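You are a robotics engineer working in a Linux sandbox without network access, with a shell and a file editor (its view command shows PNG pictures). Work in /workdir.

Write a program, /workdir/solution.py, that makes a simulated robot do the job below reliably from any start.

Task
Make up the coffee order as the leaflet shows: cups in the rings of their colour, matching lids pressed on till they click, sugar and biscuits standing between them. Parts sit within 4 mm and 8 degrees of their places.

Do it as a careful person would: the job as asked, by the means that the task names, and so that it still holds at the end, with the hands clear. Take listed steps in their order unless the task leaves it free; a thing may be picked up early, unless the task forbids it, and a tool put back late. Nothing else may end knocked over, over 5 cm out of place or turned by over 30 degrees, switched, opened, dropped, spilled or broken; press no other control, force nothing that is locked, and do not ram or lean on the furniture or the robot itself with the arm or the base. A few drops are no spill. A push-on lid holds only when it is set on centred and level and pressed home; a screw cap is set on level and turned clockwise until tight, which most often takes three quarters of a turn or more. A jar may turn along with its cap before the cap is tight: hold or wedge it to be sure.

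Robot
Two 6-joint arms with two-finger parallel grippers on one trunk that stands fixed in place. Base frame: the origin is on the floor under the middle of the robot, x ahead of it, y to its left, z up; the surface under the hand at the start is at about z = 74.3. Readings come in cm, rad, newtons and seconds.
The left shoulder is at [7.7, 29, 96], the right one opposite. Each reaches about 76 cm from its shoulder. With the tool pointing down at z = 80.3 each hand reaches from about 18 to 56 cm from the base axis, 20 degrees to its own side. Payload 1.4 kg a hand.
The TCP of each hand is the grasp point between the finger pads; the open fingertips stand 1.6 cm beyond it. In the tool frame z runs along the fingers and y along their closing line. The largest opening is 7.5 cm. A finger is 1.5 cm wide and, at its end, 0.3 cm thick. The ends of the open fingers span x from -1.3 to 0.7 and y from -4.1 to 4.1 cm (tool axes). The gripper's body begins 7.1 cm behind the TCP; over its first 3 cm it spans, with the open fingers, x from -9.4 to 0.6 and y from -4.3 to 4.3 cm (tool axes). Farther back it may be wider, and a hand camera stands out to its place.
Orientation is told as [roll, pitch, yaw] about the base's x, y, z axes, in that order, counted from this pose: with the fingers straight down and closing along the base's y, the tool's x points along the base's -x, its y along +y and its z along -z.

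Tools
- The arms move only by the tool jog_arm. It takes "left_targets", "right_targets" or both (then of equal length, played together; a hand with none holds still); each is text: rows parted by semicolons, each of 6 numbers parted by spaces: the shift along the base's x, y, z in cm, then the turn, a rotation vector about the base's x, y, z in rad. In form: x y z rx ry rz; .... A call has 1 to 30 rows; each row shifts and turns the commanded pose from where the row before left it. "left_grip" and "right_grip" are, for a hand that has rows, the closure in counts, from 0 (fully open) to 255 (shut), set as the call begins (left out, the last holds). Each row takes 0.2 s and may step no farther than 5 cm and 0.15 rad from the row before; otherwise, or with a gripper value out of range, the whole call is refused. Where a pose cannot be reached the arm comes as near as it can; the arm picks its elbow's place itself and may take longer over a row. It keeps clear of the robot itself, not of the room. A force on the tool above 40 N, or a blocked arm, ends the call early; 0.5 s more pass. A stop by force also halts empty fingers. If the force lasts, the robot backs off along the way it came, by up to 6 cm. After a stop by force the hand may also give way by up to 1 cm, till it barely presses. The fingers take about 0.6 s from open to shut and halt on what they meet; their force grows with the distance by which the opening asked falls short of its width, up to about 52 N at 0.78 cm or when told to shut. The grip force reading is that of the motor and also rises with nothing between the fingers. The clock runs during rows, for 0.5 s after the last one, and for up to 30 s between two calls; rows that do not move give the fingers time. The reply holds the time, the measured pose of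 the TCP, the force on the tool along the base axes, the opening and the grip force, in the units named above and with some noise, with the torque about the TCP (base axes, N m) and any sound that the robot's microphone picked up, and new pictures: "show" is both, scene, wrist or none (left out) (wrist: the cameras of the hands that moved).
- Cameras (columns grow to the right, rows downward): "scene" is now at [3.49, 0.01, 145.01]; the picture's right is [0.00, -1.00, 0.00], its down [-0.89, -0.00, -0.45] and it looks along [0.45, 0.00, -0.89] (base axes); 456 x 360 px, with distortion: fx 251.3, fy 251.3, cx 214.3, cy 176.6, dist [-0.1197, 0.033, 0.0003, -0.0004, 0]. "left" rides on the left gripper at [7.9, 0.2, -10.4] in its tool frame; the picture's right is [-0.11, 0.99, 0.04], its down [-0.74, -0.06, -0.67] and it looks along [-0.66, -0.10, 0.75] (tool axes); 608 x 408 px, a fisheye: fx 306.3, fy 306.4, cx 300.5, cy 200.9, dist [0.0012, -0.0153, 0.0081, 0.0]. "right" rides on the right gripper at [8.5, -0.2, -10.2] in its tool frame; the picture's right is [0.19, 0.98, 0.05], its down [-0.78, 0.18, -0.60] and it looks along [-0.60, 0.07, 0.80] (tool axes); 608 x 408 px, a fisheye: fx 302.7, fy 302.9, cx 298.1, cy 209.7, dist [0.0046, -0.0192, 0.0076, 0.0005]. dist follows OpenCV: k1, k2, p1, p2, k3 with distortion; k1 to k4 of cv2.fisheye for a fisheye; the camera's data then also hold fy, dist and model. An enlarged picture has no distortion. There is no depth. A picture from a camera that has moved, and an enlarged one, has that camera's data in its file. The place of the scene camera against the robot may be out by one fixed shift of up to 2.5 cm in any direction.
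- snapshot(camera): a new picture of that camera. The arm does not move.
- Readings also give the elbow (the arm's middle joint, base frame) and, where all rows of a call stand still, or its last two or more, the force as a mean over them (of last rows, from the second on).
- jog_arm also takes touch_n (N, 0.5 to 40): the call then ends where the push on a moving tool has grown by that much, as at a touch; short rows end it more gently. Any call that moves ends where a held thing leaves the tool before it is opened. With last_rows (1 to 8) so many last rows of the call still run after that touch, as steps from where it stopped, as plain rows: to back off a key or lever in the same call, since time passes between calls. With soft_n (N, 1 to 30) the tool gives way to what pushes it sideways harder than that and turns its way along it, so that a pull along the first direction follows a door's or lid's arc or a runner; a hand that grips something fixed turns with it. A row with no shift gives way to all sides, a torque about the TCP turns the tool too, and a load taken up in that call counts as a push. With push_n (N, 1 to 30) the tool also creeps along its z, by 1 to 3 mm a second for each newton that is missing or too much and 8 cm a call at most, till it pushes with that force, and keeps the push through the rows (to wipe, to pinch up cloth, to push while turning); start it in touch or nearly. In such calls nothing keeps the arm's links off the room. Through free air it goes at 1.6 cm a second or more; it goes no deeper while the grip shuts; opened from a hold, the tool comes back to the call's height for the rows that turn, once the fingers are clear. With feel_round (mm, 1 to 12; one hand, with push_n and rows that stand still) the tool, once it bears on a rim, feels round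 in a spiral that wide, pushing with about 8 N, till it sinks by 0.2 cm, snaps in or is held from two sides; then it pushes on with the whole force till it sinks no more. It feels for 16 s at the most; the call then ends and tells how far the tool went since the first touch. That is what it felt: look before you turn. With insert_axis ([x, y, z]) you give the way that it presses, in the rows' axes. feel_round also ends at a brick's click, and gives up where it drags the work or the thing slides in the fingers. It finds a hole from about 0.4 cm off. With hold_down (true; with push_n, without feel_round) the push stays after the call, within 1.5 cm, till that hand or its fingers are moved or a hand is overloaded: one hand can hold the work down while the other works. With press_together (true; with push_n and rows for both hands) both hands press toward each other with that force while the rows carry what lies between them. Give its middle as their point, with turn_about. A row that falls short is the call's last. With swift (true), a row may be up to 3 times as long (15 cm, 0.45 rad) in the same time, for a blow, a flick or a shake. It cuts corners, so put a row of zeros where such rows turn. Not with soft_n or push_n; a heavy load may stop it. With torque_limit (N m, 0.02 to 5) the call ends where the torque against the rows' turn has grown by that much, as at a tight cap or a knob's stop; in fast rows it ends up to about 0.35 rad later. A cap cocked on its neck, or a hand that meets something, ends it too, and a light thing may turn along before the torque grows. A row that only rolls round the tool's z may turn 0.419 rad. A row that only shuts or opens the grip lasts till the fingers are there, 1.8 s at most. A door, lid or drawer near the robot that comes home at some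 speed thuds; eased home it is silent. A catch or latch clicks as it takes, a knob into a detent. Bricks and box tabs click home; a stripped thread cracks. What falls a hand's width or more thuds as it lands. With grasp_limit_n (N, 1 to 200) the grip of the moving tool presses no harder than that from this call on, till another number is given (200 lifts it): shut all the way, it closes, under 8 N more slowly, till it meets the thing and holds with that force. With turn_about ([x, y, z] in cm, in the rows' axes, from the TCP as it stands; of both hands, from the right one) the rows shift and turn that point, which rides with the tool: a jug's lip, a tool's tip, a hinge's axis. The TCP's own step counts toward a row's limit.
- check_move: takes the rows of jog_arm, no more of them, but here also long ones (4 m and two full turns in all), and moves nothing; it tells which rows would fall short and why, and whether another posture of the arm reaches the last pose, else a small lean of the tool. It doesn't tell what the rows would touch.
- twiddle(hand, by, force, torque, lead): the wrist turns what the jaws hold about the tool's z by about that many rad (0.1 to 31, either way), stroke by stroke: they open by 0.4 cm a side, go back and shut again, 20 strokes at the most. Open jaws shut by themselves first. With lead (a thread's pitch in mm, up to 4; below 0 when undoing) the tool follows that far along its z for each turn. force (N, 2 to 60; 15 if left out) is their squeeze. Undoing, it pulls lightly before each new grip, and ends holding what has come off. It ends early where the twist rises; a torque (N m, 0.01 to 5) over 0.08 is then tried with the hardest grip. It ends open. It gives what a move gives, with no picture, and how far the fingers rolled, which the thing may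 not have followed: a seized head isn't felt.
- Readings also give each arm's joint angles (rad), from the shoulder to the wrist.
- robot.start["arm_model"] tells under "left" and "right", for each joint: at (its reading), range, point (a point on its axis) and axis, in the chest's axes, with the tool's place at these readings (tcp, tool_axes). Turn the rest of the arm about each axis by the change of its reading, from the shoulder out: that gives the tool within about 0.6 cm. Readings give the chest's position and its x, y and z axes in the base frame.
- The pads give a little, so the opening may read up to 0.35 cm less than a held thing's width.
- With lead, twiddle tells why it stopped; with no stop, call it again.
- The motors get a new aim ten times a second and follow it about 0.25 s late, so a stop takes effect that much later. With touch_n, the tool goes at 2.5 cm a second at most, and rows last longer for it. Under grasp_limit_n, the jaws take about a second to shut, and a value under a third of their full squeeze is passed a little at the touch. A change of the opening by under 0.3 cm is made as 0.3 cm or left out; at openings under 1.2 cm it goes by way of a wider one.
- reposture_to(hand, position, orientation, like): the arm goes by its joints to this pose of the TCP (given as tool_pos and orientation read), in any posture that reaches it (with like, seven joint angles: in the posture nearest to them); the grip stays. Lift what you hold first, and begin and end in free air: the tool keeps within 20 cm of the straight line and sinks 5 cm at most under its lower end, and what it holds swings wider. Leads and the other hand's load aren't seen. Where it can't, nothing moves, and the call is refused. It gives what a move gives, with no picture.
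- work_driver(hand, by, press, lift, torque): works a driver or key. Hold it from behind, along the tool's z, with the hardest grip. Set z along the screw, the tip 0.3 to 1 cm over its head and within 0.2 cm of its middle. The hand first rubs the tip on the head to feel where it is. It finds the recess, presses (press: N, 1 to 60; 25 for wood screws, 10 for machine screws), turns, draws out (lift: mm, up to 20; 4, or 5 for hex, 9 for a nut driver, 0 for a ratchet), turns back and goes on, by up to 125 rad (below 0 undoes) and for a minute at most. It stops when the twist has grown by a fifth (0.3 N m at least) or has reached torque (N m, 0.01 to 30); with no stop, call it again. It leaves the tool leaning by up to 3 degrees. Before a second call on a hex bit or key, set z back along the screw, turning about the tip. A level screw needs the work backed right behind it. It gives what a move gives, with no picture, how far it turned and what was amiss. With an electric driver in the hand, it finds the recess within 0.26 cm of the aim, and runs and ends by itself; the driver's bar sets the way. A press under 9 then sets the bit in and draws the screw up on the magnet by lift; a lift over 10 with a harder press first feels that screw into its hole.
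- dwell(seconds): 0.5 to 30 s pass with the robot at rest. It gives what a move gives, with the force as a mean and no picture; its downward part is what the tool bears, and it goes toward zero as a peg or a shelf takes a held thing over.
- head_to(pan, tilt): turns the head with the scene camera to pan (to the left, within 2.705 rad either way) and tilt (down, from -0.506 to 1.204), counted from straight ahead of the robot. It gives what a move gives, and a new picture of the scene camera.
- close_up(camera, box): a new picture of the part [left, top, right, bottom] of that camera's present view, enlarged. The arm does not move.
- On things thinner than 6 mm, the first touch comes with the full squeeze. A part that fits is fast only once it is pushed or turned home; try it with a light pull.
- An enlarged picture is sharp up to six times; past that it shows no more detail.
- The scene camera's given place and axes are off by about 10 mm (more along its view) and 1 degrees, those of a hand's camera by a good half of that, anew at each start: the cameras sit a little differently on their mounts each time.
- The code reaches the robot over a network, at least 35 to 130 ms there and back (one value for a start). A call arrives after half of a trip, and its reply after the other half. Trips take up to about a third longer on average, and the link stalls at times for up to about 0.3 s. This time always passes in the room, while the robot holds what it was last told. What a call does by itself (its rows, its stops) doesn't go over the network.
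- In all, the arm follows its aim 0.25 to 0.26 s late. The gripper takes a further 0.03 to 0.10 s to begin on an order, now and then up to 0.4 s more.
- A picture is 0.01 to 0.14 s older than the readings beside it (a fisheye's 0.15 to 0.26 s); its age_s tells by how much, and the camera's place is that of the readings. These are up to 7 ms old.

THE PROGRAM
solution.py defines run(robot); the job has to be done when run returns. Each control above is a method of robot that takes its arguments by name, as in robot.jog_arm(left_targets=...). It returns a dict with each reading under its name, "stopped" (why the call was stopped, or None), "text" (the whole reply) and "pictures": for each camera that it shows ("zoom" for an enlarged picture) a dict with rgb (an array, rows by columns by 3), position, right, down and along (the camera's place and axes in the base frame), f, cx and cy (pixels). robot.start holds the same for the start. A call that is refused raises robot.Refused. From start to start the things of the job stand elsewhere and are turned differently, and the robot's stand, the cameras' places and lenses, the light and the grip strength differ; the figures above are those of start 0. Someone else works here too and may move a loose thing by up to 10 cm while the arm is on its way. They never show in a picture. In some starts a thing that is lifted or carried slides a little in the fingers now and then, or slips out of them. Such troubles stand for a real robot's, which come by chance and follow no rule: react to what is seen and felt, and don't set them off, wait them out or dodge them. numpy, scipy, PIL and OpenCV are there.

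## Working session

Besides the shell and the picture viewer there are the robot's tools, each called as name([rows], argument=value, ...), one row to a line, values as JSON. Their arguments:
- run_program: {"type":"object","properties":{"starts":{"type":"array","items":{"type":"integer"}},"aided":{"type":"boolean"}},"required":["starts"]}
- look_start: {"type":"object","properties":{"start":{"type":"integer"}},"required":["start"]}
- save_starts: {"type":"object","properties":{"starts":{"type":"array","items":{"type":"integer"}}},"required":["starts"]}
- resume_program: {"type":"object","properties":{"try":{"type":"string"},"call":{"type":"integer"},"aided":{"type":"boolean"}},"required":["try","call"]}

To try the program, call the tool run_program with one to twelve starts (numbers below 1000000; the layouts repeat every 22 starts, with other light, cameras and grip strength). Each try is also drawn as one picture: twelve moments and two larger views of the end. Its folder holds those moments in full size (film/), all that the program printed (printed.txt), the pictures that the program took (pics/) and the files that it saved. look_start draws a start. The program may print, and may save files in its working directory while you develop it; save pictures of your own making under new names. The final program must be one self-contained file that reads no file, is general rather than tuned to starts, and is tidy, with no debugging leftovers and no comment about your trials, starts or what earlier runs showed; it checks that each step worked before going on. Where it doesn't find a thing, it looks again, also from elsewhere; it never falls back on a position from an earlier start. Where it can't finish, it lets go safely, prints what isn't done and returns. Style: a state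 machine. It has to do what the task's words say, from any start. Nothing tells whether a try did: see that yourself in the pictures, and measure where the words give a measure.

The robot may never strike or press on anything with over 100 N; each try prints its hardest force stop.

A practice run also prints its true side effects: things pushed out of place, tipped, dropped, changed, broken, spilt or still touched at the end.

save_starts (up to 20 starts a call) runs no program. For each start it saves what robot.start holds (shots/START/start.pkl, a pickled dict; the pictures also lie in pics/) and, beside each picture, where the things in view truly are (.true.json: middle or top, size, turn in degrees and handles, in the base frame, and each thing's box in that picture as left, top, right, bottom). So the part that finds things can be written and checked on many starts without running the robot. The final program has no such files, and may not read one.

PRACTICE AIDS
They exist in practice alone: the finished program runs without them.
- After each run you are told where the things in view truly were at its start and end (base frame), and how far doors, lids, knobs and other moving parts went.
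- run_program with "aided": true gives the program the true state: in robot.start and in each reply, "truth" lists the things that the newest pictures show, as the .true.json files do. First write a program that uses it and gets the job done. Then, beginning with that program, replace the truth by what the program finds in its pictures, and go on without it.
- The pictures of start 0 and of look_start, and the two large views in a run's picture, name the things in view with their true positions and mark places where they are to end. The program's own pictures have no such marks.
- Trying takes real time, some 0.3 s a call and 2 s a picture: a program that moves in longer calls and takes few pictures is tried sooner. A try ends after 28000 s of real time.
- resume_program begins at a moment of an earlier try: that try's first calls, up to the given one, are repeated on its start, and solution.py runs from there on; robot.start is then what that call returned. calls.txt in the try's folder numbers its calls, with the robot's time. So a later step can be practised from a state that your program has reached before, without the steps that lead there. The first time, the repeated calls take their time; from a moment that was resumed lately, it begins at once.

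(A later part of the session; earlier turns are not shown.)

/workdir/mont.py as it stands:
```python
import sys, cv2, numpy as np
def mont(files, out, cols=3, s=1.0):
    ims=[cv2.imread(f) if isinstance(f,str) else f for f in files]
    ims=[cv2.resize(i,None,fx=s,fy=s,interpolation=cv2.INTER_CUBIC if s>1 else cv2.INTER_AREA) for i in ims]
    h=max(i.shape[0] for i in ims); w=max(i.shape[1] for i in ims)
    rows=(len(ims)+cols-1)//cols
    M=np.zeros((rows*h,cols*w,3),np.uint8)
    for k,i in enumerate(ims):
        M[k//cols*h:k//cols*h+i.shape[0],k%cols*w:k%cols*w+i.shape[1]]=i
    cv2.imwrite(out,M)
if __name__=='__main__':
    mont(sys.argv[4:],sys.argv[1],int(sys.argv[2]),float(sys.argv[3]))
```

View /workdir/v/a.png

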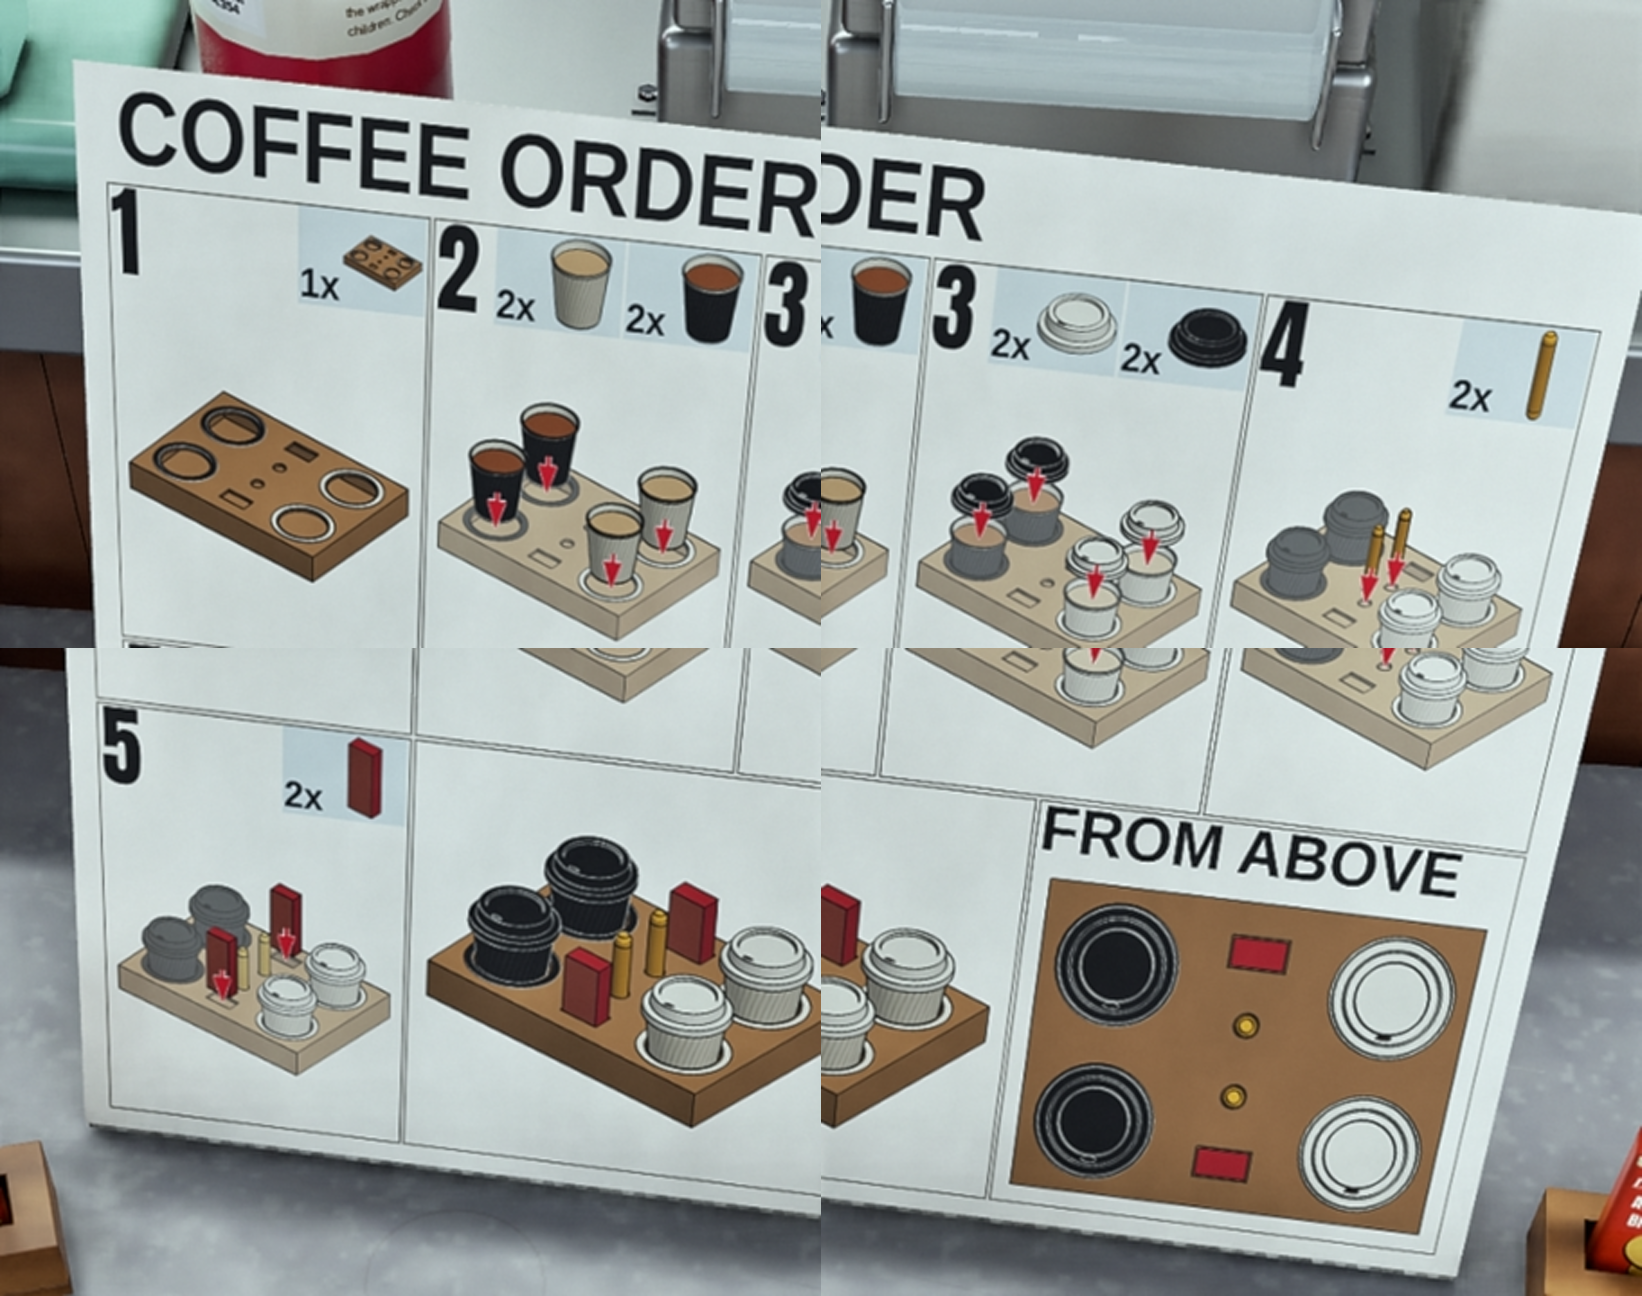

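View /workdir/v/b.png

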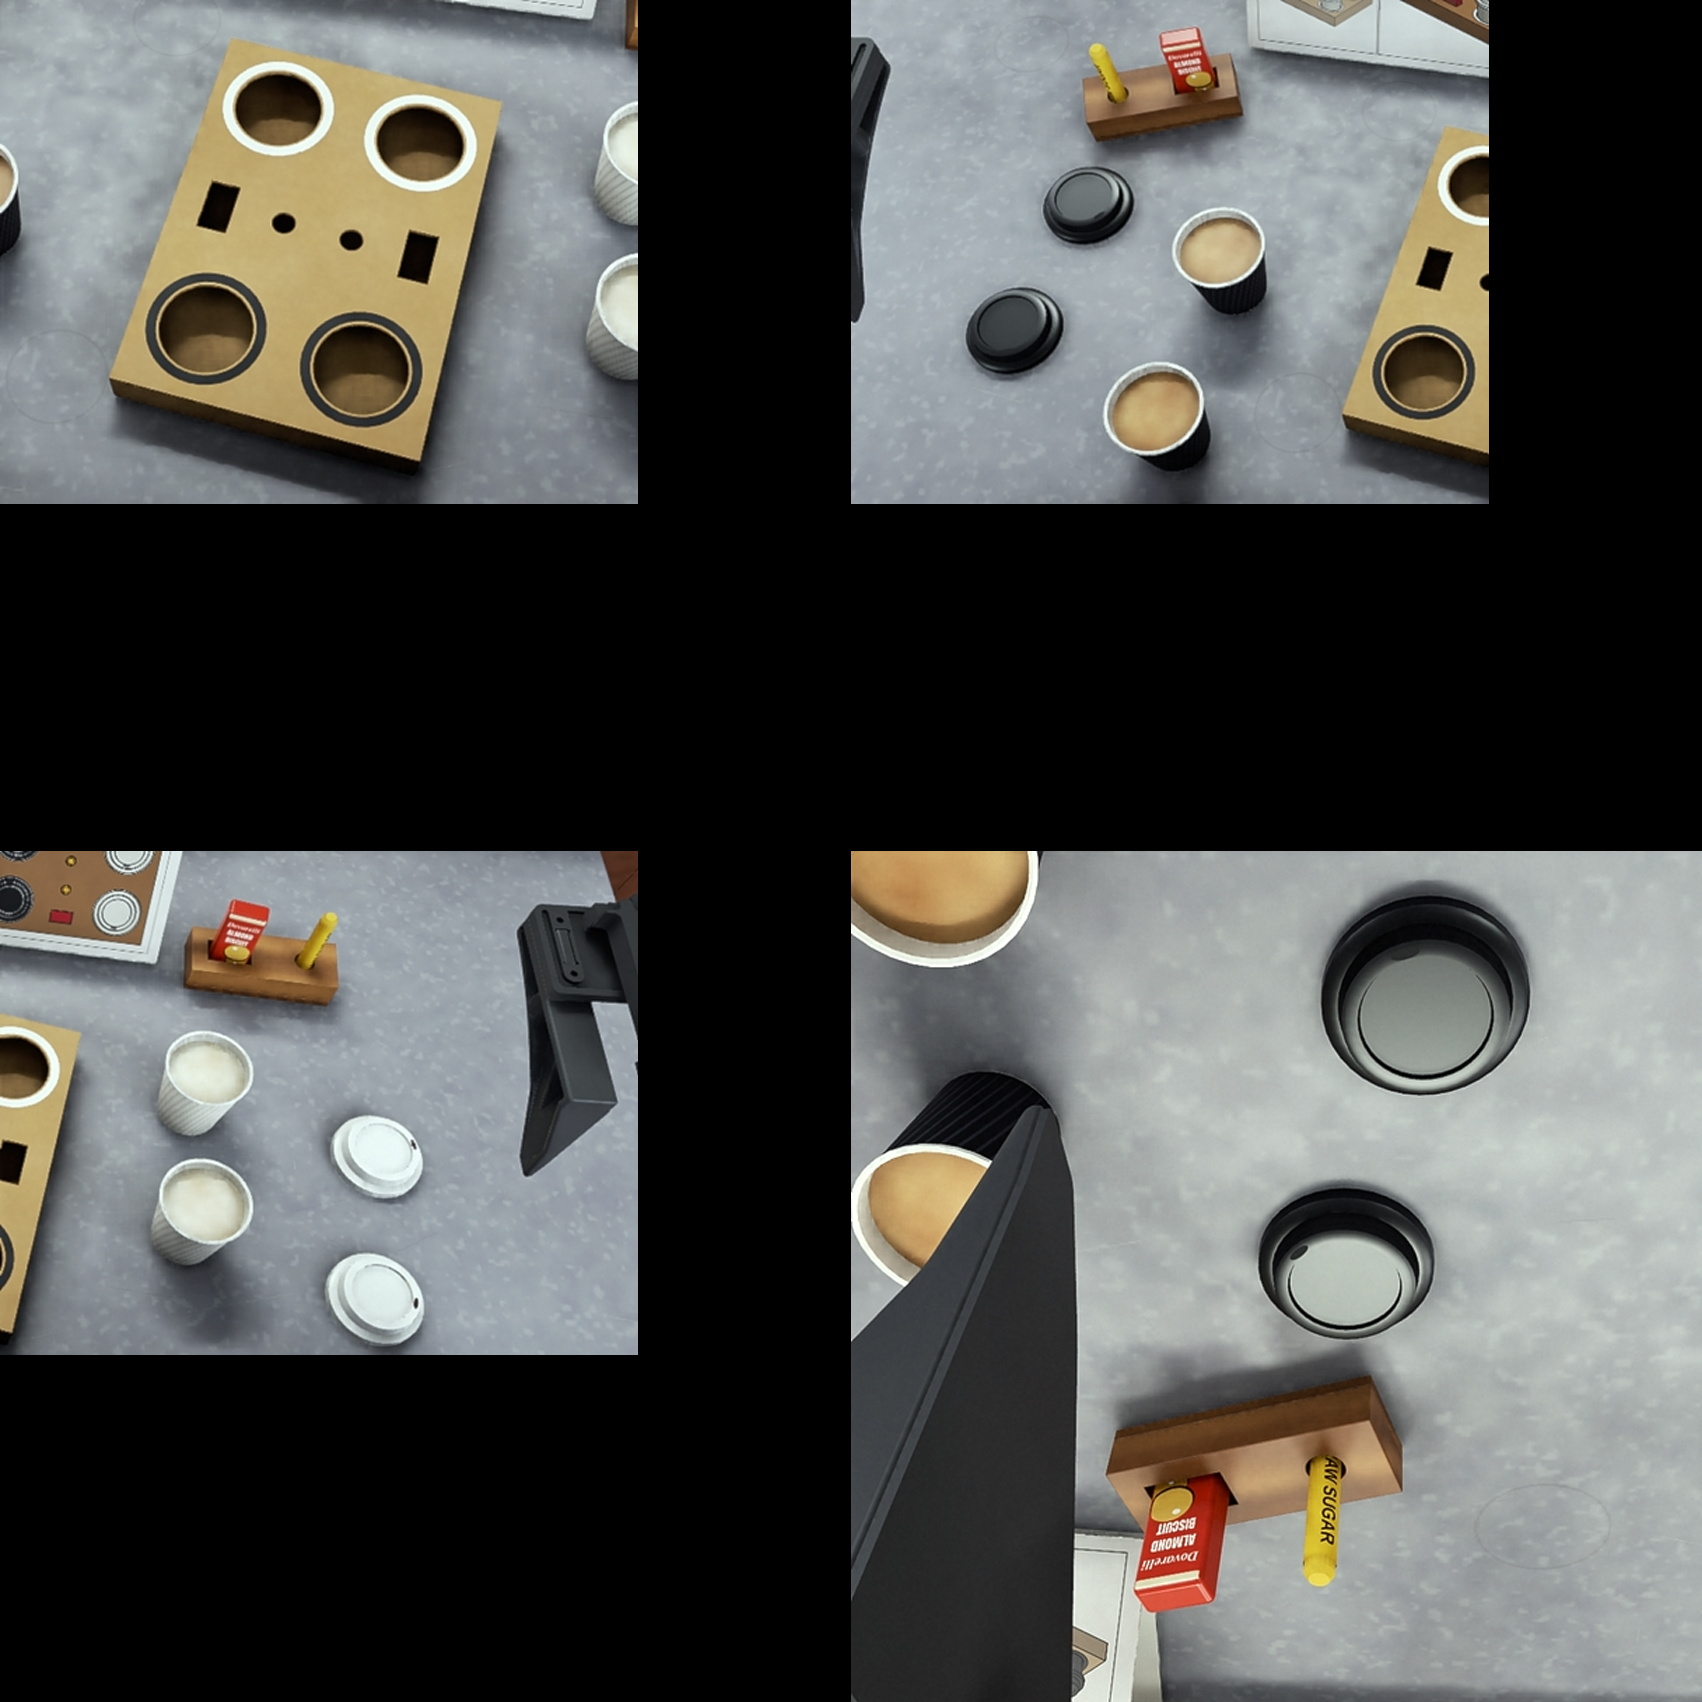

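```bash
cd /workdir && python3 -c "
import json,pickle
import numpy as np
for s in range(10):
    d=pickle.load(open(f'shots/{s}/start.pkl','rb'))
    print('==',s,d['left_tool_pos'],d['left_orientation'],d['right_tool_pos'],d['right_orientation'],d['head pan, tilt'], d['pictures']['scene']['position'],d['pictures']['scene']['f'],d['pictures']['left']['f'],d['pictures']['right']['f'])
    T=json.load(open(f'shots/{s}/pics/000_scene.true.json'))['things']
    o=[]
    for t in T:
        o.append('%s %s %s %s'%(''.join(w[:2] for w in t['name'].split()),t['centre'],t.get('size','') if (not o or t['name']!=ln) else '',t.get('yaw','') if 'pic' not in t['name'] else ''))
        ln=t['name']
    print(' | '.join(o))
"
```

```text
== 0 [30.87, 13.43, 101.06] [-0.019, -0.019, 0.0] [30.18, -14.09, 100.47] [0.009, 0.0, 0.002] [0.0, 1.103] [3.4900e+00 1.0000e-02 1.4501e+02] 251.3 306.3 302.7
cuca [36.4, -2.5, 75.8] [25.0, 18.4, 3.1] -16.0 | blpicu [26.2, 21.5, 77.4] [6.3, 6.3, 6.3]  | blpicu [38.2, 18.6, 77.4]   | whpicu [30.1, -21.4, 77.4] [6.3, 6.3, 6.3]  | whpicu [40.7, -23.2, 77.4]   | wrbi [55.5, 23.0, 78.6] [3.1, 1.6, 7.4] 103.0 | sust [54.1, 29.0, 78.7]   | wrbi [54.0, -27.8, 78.6] [3.1, 1.6, 7.4] 73.0 | sust [53.1, -33.9, 78.7]   | blpili [34.5, 34.2, 75.1] [6.9, 6.9, 1.6]  | blpili [45.3, 30.6, 75.1]   | whpili [25.1, -34.5, 75.1] [6.9, 6.9, 1.6]  | whpili [36.5, -37.2, 75.1]   | suca [54.8, 25.8, 75.6] [11.9, 4.5, 2.7] -77.0 | suca [53.6, -30.7, 75.6]  -99.0 | le [67.3, -2.8, 87.7] [42.5, 19.5, 26.8] -99.0
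== 1 [31.26, 24.48, 95.33] [-0.011, -0.019, 0.004] [26.76, -5.67, 95.34] [-0.003, -0.002, 0.004] [0.19, 1.054] [  3.85   1.62 145.43] 246.2 308.9 281.8
cuca [46.8, 9.0, 74.6] [23.1, 17.0, 2.8] -96.0 | blpicu [32.0, 23.4, 76.1] [5.8, 5.8, 5.9]  | blpicu [46.7, 28.8, 76.1]   | whpicu [32.3, -15.5, 76.1] [5.8, 5.8, 5.9]  | whpicu [39.5, -18.3, 76.1]   | wrbi [60.5, 31.5, 77.1] [2.8, 1.5, 6.8] 132.0 | sust [56.6, 35.7, 77.2]   | wrbi [61.7, -10.7, 77.1] [2.8, 1.5, 6.8] 96.0 | sust [62.3, -16.3, 77.2]   | blpili [32.7, 36.3, 73.9] [6.4, 6.4, 1.5]  | blpili [46.5, 38.5, 73.9]   | whpili [40.4, -27.8, 73.9] [6.4, 6.4, 1.5]  | whpili [50.1, -28.4, 73.9]   | suca [58.7, 33.4, 74.4] [11.0, 4.2, 2.5] -48.0 | suca [62.0, -13.3, 74.4]  -84.0
== 2 [23.31, 49.37, 102.03] [0.009, 0.0, 0.002] [31.59, -10.77, 95.43] [0.009, -0.002, 0.0] [0.243, 1.004] [  4.25   2.18 145.88] 261.0 313.1 306.8
cuca [41.7, 6.3, 74.6] [22.6, 16.7, 2.8] 90.0 | blpicu [30.7, 27.8, 76.1] [5.7, 5.7, 5.7]  | blpicu [45.8, 25.5, 76.1]   | whpicu [40.6, -13.7, 76.1] [5.7, 5.7, 5.7]  | whpicu [49.0, -13.6, 76.1]   | wrbi [58.5, 28.5, 77.1] [2.8, 1.5, 6.7] 115.0 | sust [56.2, 33.6, 77.2]   | wrbi [63.5, -13.1, 77.1] [2.8, 1.5, 6.7] 88.0 | sust [63.3, -18.7, 77.2]   | blpili [33.1, 39.9, 74.0] [6.2, 6.2, 1.5]  | blpili [51.1, 45.0, 74.0]   | whpili [40.9, -24.9, 74.0] [6.2, 6.2, 1.5]  | whpili [55.6, -27.4, 74.0]   | suca [63.4, -15.7, 74.4] [10.8, 4.1, 2.4] -92.0
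== 3 [24.79, 47.6, 100.67] [0.023, 0.002, 0.002] [30.28, -13.14, 98.31] [-0.007, 0.021, 0.002] [0.009, 1.037] [4.1700e+00 8.0000e-02 1.4557e+02] 218.0 304.9 323.9
cuca [42.6, 0.1, 75.3] [23.3, 17.2, 2.9] -175.0 | blpicu [36.1, 23.3, 76.8] [5.9, 5.9, 5.9]  | blpicu [59.6, 15.6, 76.8]   | whpicu [31.6, -16.5, 76.8] [5.9, 5.9, 5.9]  | whpicu [43.8, -19.2, 76.8]   | wrbi [64.9, 26.1, 77.9] [2.9, 1.5, 6.9] 86.0 | sust [65.1, 31.8, 78.0]   | wrbi [66.2, -17.5, 77.9] [2.9, 1.5, 6.9] 66.0 | sust [63.8, -22.7, 78.0]   | blpili [41.4, 37.2, 74.6] [6.4, 6.4, 1.5]  | blpili [50.1, 27.3, 74.6]   | whpili [39.4, -34.4, 74.6] [6.4, 6.4, 1.5]  | whpili [56.0, -32.3, 74.6]   | suca [65.1, -19.9, 75.1] [11.1, 4.2, 2.5] -114.0
== 4 [24.51, 48.47, 96.62] [0.026, 0.0, 0.006] [26.55, -7.05, 100.91] [0.011, -0.01, 0.002] [-0.017, 1.107] [ 3.4500e+00 -1.4000e-01  1.4498e+02] 236.8 315.8 322.7
cuca [33.3, 2.5, 75.9] [24.4, 18.0, 3.0] -115.0 | blpicu [31.3, 21.9, 77.5] [6.2, 6.2, 6.2]  | blpicu [39.0, 22.6, 77.5]   | whpicu [24.7, -18.9, 77.5] [6.2, 6.2, 6.2]  | whpicu [49.6, -16.5, 77.5]   | wrbi [52.6, 22.5, 78.6] [3.0, 1.6, 7.2] 108.0 | sust [50.6, 28.1, 78.7]   | wrbi [52.8, -26.4, 78.6] [3.0, 1.6, 7.2] 111.0 | sust [54.8, -31.9, 78.7]   | blpili [31.3, 34.6, 75.2] [6.7, 6.7, 1.6]  | blpili [42.8, 34.0, 75.2]   | whpili [23.8, -35.2, 75.2] [6.7, 6.7, 1.6]  | whpili [38.3, -27.7, 75.2]   | suca [51.7, 25.1, 75.7] [11.6, 4.4, 2.6] -70.0 | suca [53.8, -29.0, 75.7]  -69.0 | le [66.1, -1.1, 86.8] [39.3, 18.0, 24.8] -88.0
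== 5 [31.69, 23.65, 95.89] [-0.008, -0.007, 0.002] [27.02, -3.71, 95.92] [0.005, 0.0, 0.002] [0.103, 1.051] [  3.99   0.89 145.46] 216.7 310.5 312.7
cuca [46.0, 8.2, 75.1] [23.1, 17.0, 2.8] 92.0 | blpicu [28.5, 25.2, 76.6] [5.8, 5.8, 5.9]  | blpicu [36.9, 26.6, 76.6]   | whpicu [40.6, -18.8, 76.6] [5.8, 5.8, 5.9]  | whpicu [50.0, -12.4, 76.6]   | wrbi [61.6, 31.4, 77.7] [2.8, 1.5, 6.8] 80.0 | sust [62.6, 37.1, 77.8]   | wrbi [59.8, -23.6, 77.7] [2.8, 1.5, 6.8] 107.0 | sust [61.4, -29.1, 77.8]   | blpili [31.6, 39.0, 74.4] [6.4, 6.4, 1.5]  | blpili [48.5, 27.6, 74.4]   | whpili [35.7, -28.1, 74.4] [6.4, 6.4, 1.5]  | whpili [51.4, -27.0, 74.4]   | suca [62.1, 34.1, 74.9] [11.0, 4.2, 2.5] -100.0
== 6 [33.64, 51.36, 95.5] [0.017, -0.003, 0.002] [35.76, -16.57, 95.45] [0.005, 0.003, 0.0] [0.15, 1.096] [  3.48   1.22 145.08] 214.6 285.2 305.3
cuca [49.8, -3.7, 74.7] [23.0, 17.0, 2.8] -97.0 | blpicu [42.2, 21.2, 76.2] [5.8, 5.8, 5.9]  | blpicu [52.1, 15.0, 76.2]   | whpicu [29.6, -19.4, 76.2] [5.8, 5.8, 5.9]  | whpicu [46.8, -23.7, 76.2]   | wrbi [62.6, 19.8, 77.3] [2.8, 1.5, 6.8] 110.0 | sust [61.1, 25.3, 77.4]   | wrbi [55.3, -30.6, 77.3] [2.8, 1.5, 6.8] 98.0 | sust [56.1, -36.2, 77.4]   | blpili [34.2, 27.5, 74.1] [6.3, 6.3, 1.5]  | blpili [53.1, 26.7, 74.1]   | whpili [32.8, -30.2, 74.1] [6.3, 6.3, 1.5]  | whpili [45.0, -37.1, 74.1]   | suca [55.7, -33.3, 74.5] [11.0, 4.2, 2.5] -82.0 | le [75.2, -9.1, 87.3] [44.4, 20.4, 28.0] -89.0
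== 7 [35.53, 17.49, 95.99] [0.002, -0.007, 0.002] [31.18, -12.02, 95.96] [-0.011, -0.002, 0.003] [0.079, 1.119] [  3.31   0.62 144.89] 261.8 292.3 290.9
cuca [33.3, 4.8, 75.2] [24.4, 18.0, 3.0] -177.0 | blpicu [21.8, 23.5, 76.8] [6.2, 6.2, 6.2]  | blpicu [36.4, 20.4, 76.8]   | whpicu [29.4, -17.5, 76.8] [6.2, 6.2, 6.2]  | whpicu [37.9, -16.8, 76.8]   | wrbi [52.6, 25.4, 77.9] [3.0, 1.6, 7.2] 76.0 | sust [54.0, 31.2, 78.0]   | wrbi [47.4, -26.0, 77.9] [3.0, 1.6, 7.2] 75.0 | sust [45.9, -31.8, 78.0]   | blpili [31.6, 36.1, 74.5] [6.7, 6.7, 1.6]  | blpili [44.2, 33.3, 74.5]   | whpili [26.0, -31.3, 74.5] [6.7, 6.7, 1.6]  | whpili [34.9, -34.8, 74.5]   | suca [53.3, 28.1, 75.0] [11.6, 4.4, 2.6] -104.0 | suca [46.7, -28.7, 75.0]  -105.0 | le [66.2, 0.4, 87.9] [45.3, 20.8, 28.6] -100.0
== 8 [31.89, 23.25, 101.4] [-0.004, 0.0, 0.001] [26.36, -6.29, 95.44] [-0.021, 0.01, 0.003] [0.044, 1.089] [  3.64   0.36 145.14] 232.6 303.4 304.2
cuca [39.1, 3.1, 74.7] [26.2, 19.4, 3.2] -96.0 | blpicu [30.8, 25.0, 76.4] [6.6, 6.6, 6.7]  | blpicu [44.4, 24.6, 76.4]   | whpicu [32.4, -16.3, 76.4] [6.6, 6.6, 6.7]  | whpicu [41.7, -16.9, 76.4]   | wrbi [56.0, 30.4, 77.6] [3.2, 1.7, 7.7] -94.0 | sust [55.8, 36.9, 77.7]   | wrbi [53.6, -19.0, 77.6] [3.2, 1.7, 7.7] 88.0 | sust [54.1, -25.4, 77.7]   | blpili [31.1, 38.7, 73.9] [7.2, 7.2, 1.7]  | blpili [45.4, 35.1, 73.9]   | whpili [27.4, -29.8, 73.9] [7.2, 7.2, 1.7]  | whpili [44.1, -33.7, 73.9]   | suca [55.9, 33.4, 74.4] [12.5, 4.7, 2.8] -88.0 | suca [53.8, -22.0, 74.4]  -86.0 | le [68.4, 2.9, 86.9] [43.8, 20.1, 27.6] -90.0
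== 9 [35.93, 16.79, 95.52] [0.002, -0.01, 0.001] [27.36, -45.08, 98.28] [-0.012, 0.003, -0.003] [-0.012, 1.08] [ 3.7400e+00 -1.0000e-01  1.4521e+02] 234.1 291.4 303.4
cuca [37.1, 0.4, 74.9] [24.2, 17.9, 3.0] 176.0 | blpicu [31.0, 26.3, 76.5] [6.1, 6.1, 6.2]  | blpicu [43.2, 24.8, 76.5]   | whpicu [27.3, -18.0, 76.5] [6.1, 6.1, 6.2]  | whpicu [44.4, -17.3, 76.5]   | wrbi [53.6, 20.3, 77.6] [3.0, 1.6, 7.1] -87.0 | sust [54.2, 26.2, 77.7]   | wrbi [52.9, -20.9, 77.6] [3.0, 1.6, 7.1] 117.0 | sust [55.6, -26.2, 77.7]   | blpili [31.4, 34.6, 74.2] [6.7, 6.7, 1.6]  | blpili [52.0, 38.5, 74.2]   | whpili [26.6, -26.9, 74.2] [6.7, 6.7, 1.6]  | whpili [36.1, -28.1, 74.2]   | suca [53.9, 23.1, 74.7] [11.5, 4.4, 2.6] -96.0 | le [70.2, 5.8, 85.9] [39.4, 18.1, 24.9] -93.0 | suca [54.2, -23.4, 74.7] [11.5, 4.4, 2.6] -63.0
```

View /workdir/runs/002_start0/film.png

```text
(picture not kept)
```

```bash
cd /workdir && mkdir -p dev && cat > dev/kin.py <<'E'
import numpy as np
from scipy.spatial.transform import Rotation as Rot
DOWN=np.diag([-1.,1.,-1.])
J=[0,1,3,4,5,6]
def rv(v): return Rot.from_rotvec(v).as_matrix()
def logr(R): return Rot.from_matrix(R).as_rotvec()
def rpy(o): return Rot.from_euler('xyz',o).as_matrix()@DOWN
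def toolR(heading,lean,roll=0): return rpy([roll,-lean,heading])
class Kin:
    def __init__(s,start,side):
        m=start['arm_model'][side]
        s.at=np.array(m['at'])[J]; s.rng=np.array(m['range'])[J]
        s.pt=np.array(m['point'])[J]+start['chest position']; s.ax=np.array(m['axis'])[J]
        s.ax/=np.linalg.norm(s.ax,axis=1)[:,None]
        s.p0=np.array(m['tcp'])+start['chest position']; s.R0=Rot.from_matrix(np.array(m['tool_axes']).T).as_matrix()
    def fk(s,q,full=False):
        R=np.eye(3);t=np.zeros(3);P=[];A=[];Rs=[]
        for i in range(6):
            P.append(R@s.pt[i]+t);A.append(R@s.ax[i])
            Ri=rv(s.ax[i]*(q[i]-s.at[i])); t=t+R@(s.pt[i]-Ri@s.pt[i]); R=R@Ri; Rs.append(R)
        p=R@s.p0+t;R=R@s.R0
        if full: return p,R,np.array(P),np.array(A)
        return p,R
    def jac(s,q):
        p,R,P,A=s.fk(q,True)
        return p,R,np.vstack([np.cross(A,p-P).T,A.T])
    def ik(s,p,R,q=None):
        q=s.at.copy() if q is None else np.array(q,float)
        W=np.array([1,1,1,30,30,30.])
        for k in range(60):
            p1,R1,Jm=s.jac(q); e=np.r_[p-p1,logr(R@R1.T)]*W
            if np.linalg.norm(e)<1e-3: break
            Jw=Jm*W[:,None]
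            d=np.linalg.solve(Jw.T@Jw+0.5*np.eye(6),Jw.T@e)
            d*=min(1,0.4/np.abs(d).max())
            q=np.clip(q+d,s.rng[:,0],s.rng[:,1])
        return q,np.linalg.norm(e)
E
python3 -c "
import sys;sys.path.insert(0,'dev')
from kin import *
import pickle
np.set_printoptions(precision=3,suppress=True)
for s in (0,1,2):
  d=pickle.load(open(f'shots/{s}/start.pkl','rb'))
  for side in ('left','right'):
    k=Kin(d,side)
    p,R,P,A=k.fk([0,0,np.pi/2,0,np.pi/2,0],True)
    print(side,p,R.T.ravel()); 
    if s==0: print(P,A)
k=Kin(d,'left')
for z in (76,80,84,88,94):
  o=[]
  for lean in (-10,0,10,20,30,40,50):
    ok=[];q=None
    for r in np.arange(8,80,0.5):
        q,e=k.ik(np.array([6+r,30,z]),toolR(0,np.radians(lean)),q)
        if e<.01: ok.append(r)
    o.append((lean,float(min(ok)),float(max(ok))))
  print(z,o)
"

```

```text
left [ 56.533  30.008 123.999] [-0.  0. -1. -0.  1.  0.  1.  0. -0.]
[[  6.     30.     91.91 ]
 [  7.997  29.997  96.   ]
 [  7.999  29.997 122.403]
 [ 32.499  29.995 128.403]
 [ 39.896  30.    132.346]
 [ 43.433  30.    128.402]] [[ 0.  0. -1.]
 [-0.  1.  0.]
 [-0.  1. -0.]
 [-0.  1.  0.]
 [-0. -0.  1.]
 [-1. -0.  0.]]
right [ 56.534 -29.994 123.994] [-0.  0. -1. -0.  1.  0.  1.  0. -0.]
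[[  6.    -30.     91.91 ]
 [  8.001 -29.996  96.   ]
 [  8.003 -29.994 122.403]
 [ 32.501 -30.001 128.397]
 [ 39.905 -30.001 132.346]
 [ 43.431 -30.002 128.396]] [[ 0.  0.  1.]
 [-0.  1.  0.]
 [-0.  1. -0.]
 [-0.  1. -0.]
 [-0. -0. -1.]
 [ 1.  0. -0.]]
left [ 56.533  29.994 123.988] [-0.  0. -1. -0.  1.  0.  1.  0. -0.]
right [ 56.525 -30.012 123.984] [-0. -0. -1. -0.  1. -0.  1.  0. -0.]
left [ 56.508  29.99  124.009] [ 0. -0. -1. -0.  1. -0.  1.  0.  0.]
right [ 56.525 -30.011 124.01 ] [-0.  0. -1. -0.  1.  0.  1.  0. -0.]
76 [(-10, 8.0, 45.0), (0, 8.0, 49.0), (10, 9.5, 53.0), (20, 14.0, 57.5), (30, 18.5, 61.5), (40, 22.5, 65.5), (50, 26.0, 69.0)]
80 [(-10, 8.0, 44.0), (0, 8.0, 48.5), (10, 8.0, 52.5), (20, 9.0, 57.0), (30, 15.0, 61.0), (40, 21.0, 65.0), (50, 26.0, 69.0)]
84 [(-10, 8.0, 43.0), (0, 8.0, 47.5), (10, 8.0, 51.5), (20, 8.0, 56.0), (30, 8.0, 60.5), (40, 11.5, 64.5), (50, 23.0, 68.5)]
88 [(-10, 8.0, 41.0), (0, 8.0, 46.0), (10, 8.0, 50.5), (20, 8.0, 55.0), (30, 8.0, 59.5), (40, 10.0, 63.5), (50, 14.5, 68.0)]
94 [(-10, 8.0, 35.5), (0, 8.0, 42.5), (10, 8.0, 48.0), (20, 8.0, 52.5), (30, 8.0, 57.0), (40, 8.0, 61.5), (50, 11.0, 66.0)]
```

save_starts(starts=[22,44,23,45,27,30])

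```text
shots/22: start.pkl, pics/000_scene.true.json, pics/000_right.true.json, pics/000_left.true.json
shots/44: start.pkl, pics/000_scene.true.json, pics/000_right.true.json, pics/000_left.true.json
shots/23: start.pkl, pics/000_scene.true.json, pics/000_right.true.json, pics/000_left.true.json
shots/45: start.pkl, pics/000_scene.true.json, pics/000_right.true.json, pics/000_left.true.json
shots/27: start.pkl, pics/000_scene.true.json, pics/000_right.true.json, pics/000_left.true.json
shots/30: start.pkl, pics/000_scene.true.json, pics/000_right.true.json, pics/000_left.true.json
```

```bash
cd /workdir && python3 -c "
import json,pickle
import numpy as np
for s in (0,22,44,1,23,45,5,27,8,30):
    d=pickle.load(open(f'shots/{s}/start.pkl','rb'))
    T=json.load(open(f'shots/{s}/pics/000_scene.true.json'))['things']
    print('==',s,d['left_tool_pos'],d['right_tool_pos'],d['head pan, tilt'],T[0]['centre'],T[0]['size'],T[0]['yaw'],T[0]['foot_top_z'],T[1]['centre'],T[1]['size'])
"
python3 mont.py v/a.png 3 1.0 shots/{22,44,23,45,27,30}/pics/000_scene.png
python3 mont.py v/b.png 3 0.8 shots/{22,44,23,45,27,30}/pics/000_right.png  shots/{22,44,23,45,27,30}/pics/000_left.png
```

```text
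== 0 [30.87, 13.43, 101.06] [30.18, -14.09, 100.47] [0.0, 1.103] [36.4, -2.5, 75.8] [25.0, 18.4, 3.1] -16.0 [74.3, 77.3] [26.2, 21.5, 77.4] [6.3, 6.3, 6.3]
== 22 [31.88, 11.41, 96.58] [30.62, -13.11, 99.27] [-0.035, 1.098] [36.4, -2.5, 75.8] [25.0, 18.4, 3.1] -16.0 [74.3, 77.3] [26.2, 21.5, 77.4] [6.3, 6.3, 6.3]
== 44 [31.47, 11.94, 96.64] [34.68, -18.82, 96.59] [-0.042, 1.091] [36.4, -2.5, 75.8] [25.0, 18.4, 3.1] -16.0 [74.3, 77.3] [26.2, 21.5, 77.4] [6.3, 6.3, 6.3]
== 1 [31.26, 24.48, 95.33] [26.76, -5.67, 95.34] [0.19, 1.054] [46.8, 9.0, 74.6] [23.1, 17.0, 2.8] -96.0 [73.1, 76.0] [32.0, 23.4, 76.1] [5.8, 5.8, 5.9]
== 23 [23.1, 49.64, 100.95] [28.76, -42.95, 95.24] [-0.019, 1.133] [46.8, 9.0, 74.6] [23.1, 17.0, 2.8] -96.0 [73.1, 76.0] [32.0, 23.4, 76.1] [5.8, 5.8, 5.9]
== 45 [29.34, 16.44, 98.87] [28.75, -42.83, 100.37] [0.143, 1.058] [46.8, 9.0, 74.6] [23.1, 17.0, 2.8] -96.0 [73.1, 76.0] [32.0, 23.4, 76.1] [5.8, 5.8, 5.9]
== 5 [31.69, 23.65, 95.89] [27.02, -3.71, 95.92] [0.103, 1.051] [46.0, 8.2, 75.1] [23.1, 17.0, 2.8] 92.0 [73.7, 76.5] [28.5, 25.2, 76.6] [5.8, 5.8, 5.9]
== 27 [34.54, 19.29, 95.95] [28.65, -42.93, 95.57] [0.016, 0.99] [46.0, 8.2, 75.1] [23.1, 17.0, 2.8] 92.0 [73.7, 76.5] [28.5, 25.2, 76.6] [5.8, 5.8, 5.9]
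== 8 [31.89, 23.25, 101.4] [26.36, -6.29, 95.44] [0.044, 1.089] [39.1, 3.1, 74.7] [26.2, 19.4, 3.2] -96.0 [73.0, 76.3] [30.8, 25.0, 76.4] [6.6, 6.6, 6.7]
== 30 [34.36, 19.44, 95.33] [26.46, -5.62, 95.38] [0.005, 1.082] [39.1, 3.1, 74.7] [26.2, 19.4, 3.2] -96.0 [73.0, 76.3] [30.8, 25.0, 76.4] [6.6, 6.6, 6.7]
```

View /workdir/v/b.png

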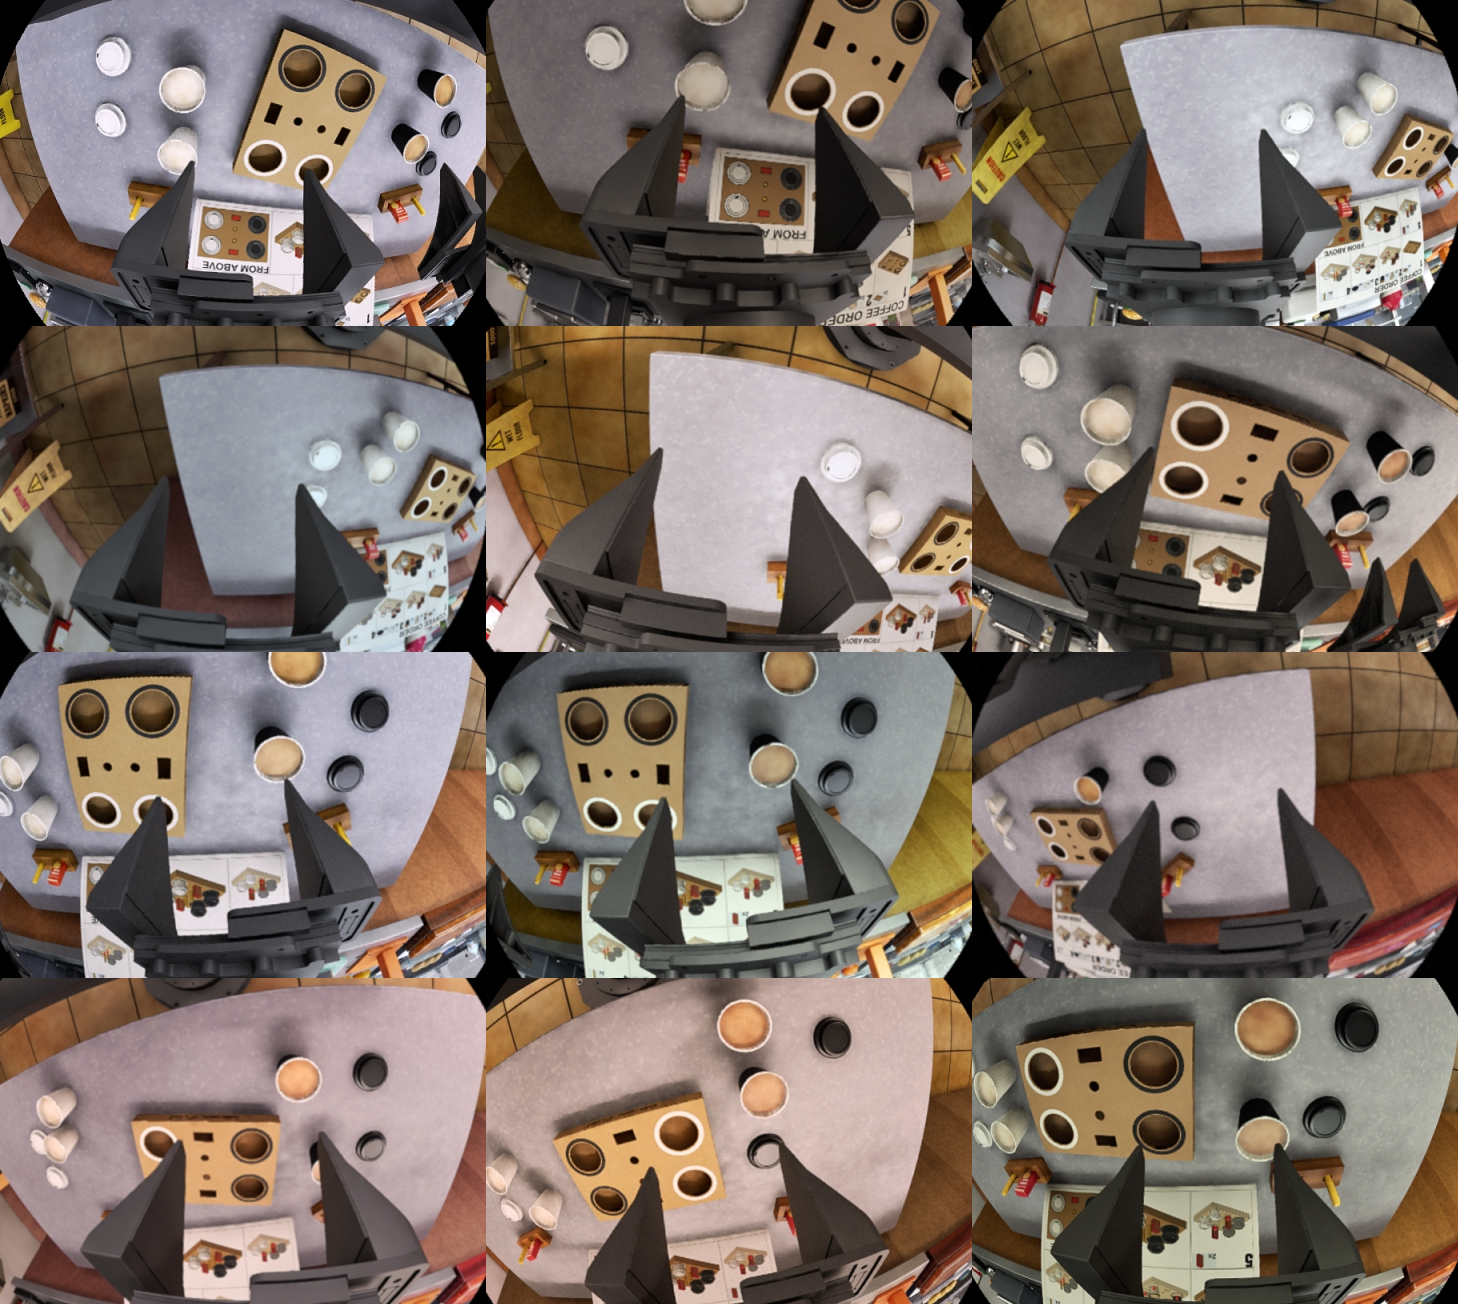

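```bash
cd /workdir && cat > dev/exp.py <<'E'
import pickle,time
from kin import *
np.set_printoptions(precision=3,suppress=True,linewidth=200)
class Rig:
    def __init__(s,robot):
        s.robot=robot; s.r=robot.start; s.log=[]; s.n=0
        s.kin={h:Kin(robot.start,h) for h in('left','right')} if 'arm_model' in robot.start else None
        s.cmd={h:s.pose(h) for h in('left','right')}
        s.rec('start',{},robot.start)
    def rec(s,name,kw,r):
        s.log.append((name,kw,r))
    def save(s): pickle.dump(s.log,open('log.pkl','wb'))
    def call(s,name,**kw):
        r=getattr(s.robot,name)(**kw); s.rec(name,kw,r)
        if 'left_tool_pos' in r: s.r=r
        return r
    def pose(s,h): return np.array(s.r[h+'_tool_pos']),rpy(s.r[h+'_orientation'])
    def rows(s,h,p,R,step=3.,n=None):
        p0,R0=s.cmd[h]; d=np.array(p)-p0; w=logr(R@R0.T)
        n=n or max(1,int(np.ceil(max(np.linalg.norm(d)/step,np.linalg.norm(w)/.12))))
        s.cmd[h]=(np.array(p,float),R)
        return [np.r_[d,w]/n]*n
    def go(s,h,p,R=None,step=3.,hold=1,**kw):
        R=s.cmd[h][1] if R is None else R
        rows=s.rows(h,p,R,step)+[np.zeros(6)]*hold
        if 'grip' in kw: kw[h+'_grip']=kw.pop('grip')
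        kw[h+'_targets']=txt(rows)
        return s.call('jog_arm',**kw)
    def rel(s,h,d,**kw): return s.go(h,s.cmd[h][0]+d,**kw)
    def err(s,h):
        p,R=s.pose(h); return np.r_[p-s.cmd[h][0],np.degrees(logr(R@s.cmd[h][1].T))]
def txt(rows): return ';'.join(' '.join('%.5f'%v for v in r) for r in rows)
E
cat > solution.py <<'E'
import sys; sys.path.insert(0,'/workdir/dev')
from exp import *
def run(robot):
    g=Rig(robot); rng=np.random.default_rng(0)
    t0=time.time()
    g.go('left',[20,48,100],toolR(0.5,0)); g.go('right',[20,-48,100],toolR(-0.5,0))
    g.call('head_to',pan=0,tilt=1.08)
    c=np.array([t for t in g.r['truth'] if t['name']=='cup carrier'][0]['centre'])
    P=g.r['pictures']['scene']; d=c-P['position']; u=P['cx']+P['f']*(d@P['right'])/(d@P['along']); v=P['cy']+P['f']*(d@P['down'])/(d@P['along'])
    g.call('close_up',camera='scene',box=[u-60,v-48,u+60,v+48])
    for h,sg in (('left',1),('right',-1)):
        k=g.kin[h]; n=0
        while n<24:
            p=c+[rng.uniform(-8,14),sg*rng.uniform(-8,28),rng.uniform(11,18)]
            az=np.arctan2(p[1]-sg*30,p[0]-6)
            R=toolR(az+rng.uniform(-.7,.7),rng.uniform(-.05,.55))
            q,e=k.ik(p,R)
            if e>.01 or q[2]<0.5: continue
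            n+=1
            g.go(h,p,R,hold=2,show='wrist')
            print(h,p,g.err(h),g.r[h+'_ft_force'],g.r['stopped'])
        g.go(h,c+[0,0,12],toolR(-sg*.6,0.3),hold=2,show='wrist'); print('e',g.err(h))
        for d in [(0,0,0)]*2+[(.1,0,0)]*5+[(-.1,0,0)]*5+[(0,.1,0)]*4+[(0,-.1,0)]*4+[(0,0,.1)]*4+[(0,0,-.1)]*4:
            g.rel(h,d,hold=1,show='wrist' if h=='left' else 'none'); print(d,g.pose(h)[0],g.err(h),g.r[h+'_ft_force'])
        g.go(h,[20,sg*48,100],toolR(sg*0.5,0))
    print(time.time()-t0)
    g.save()
E
```

```text
(no output)
```

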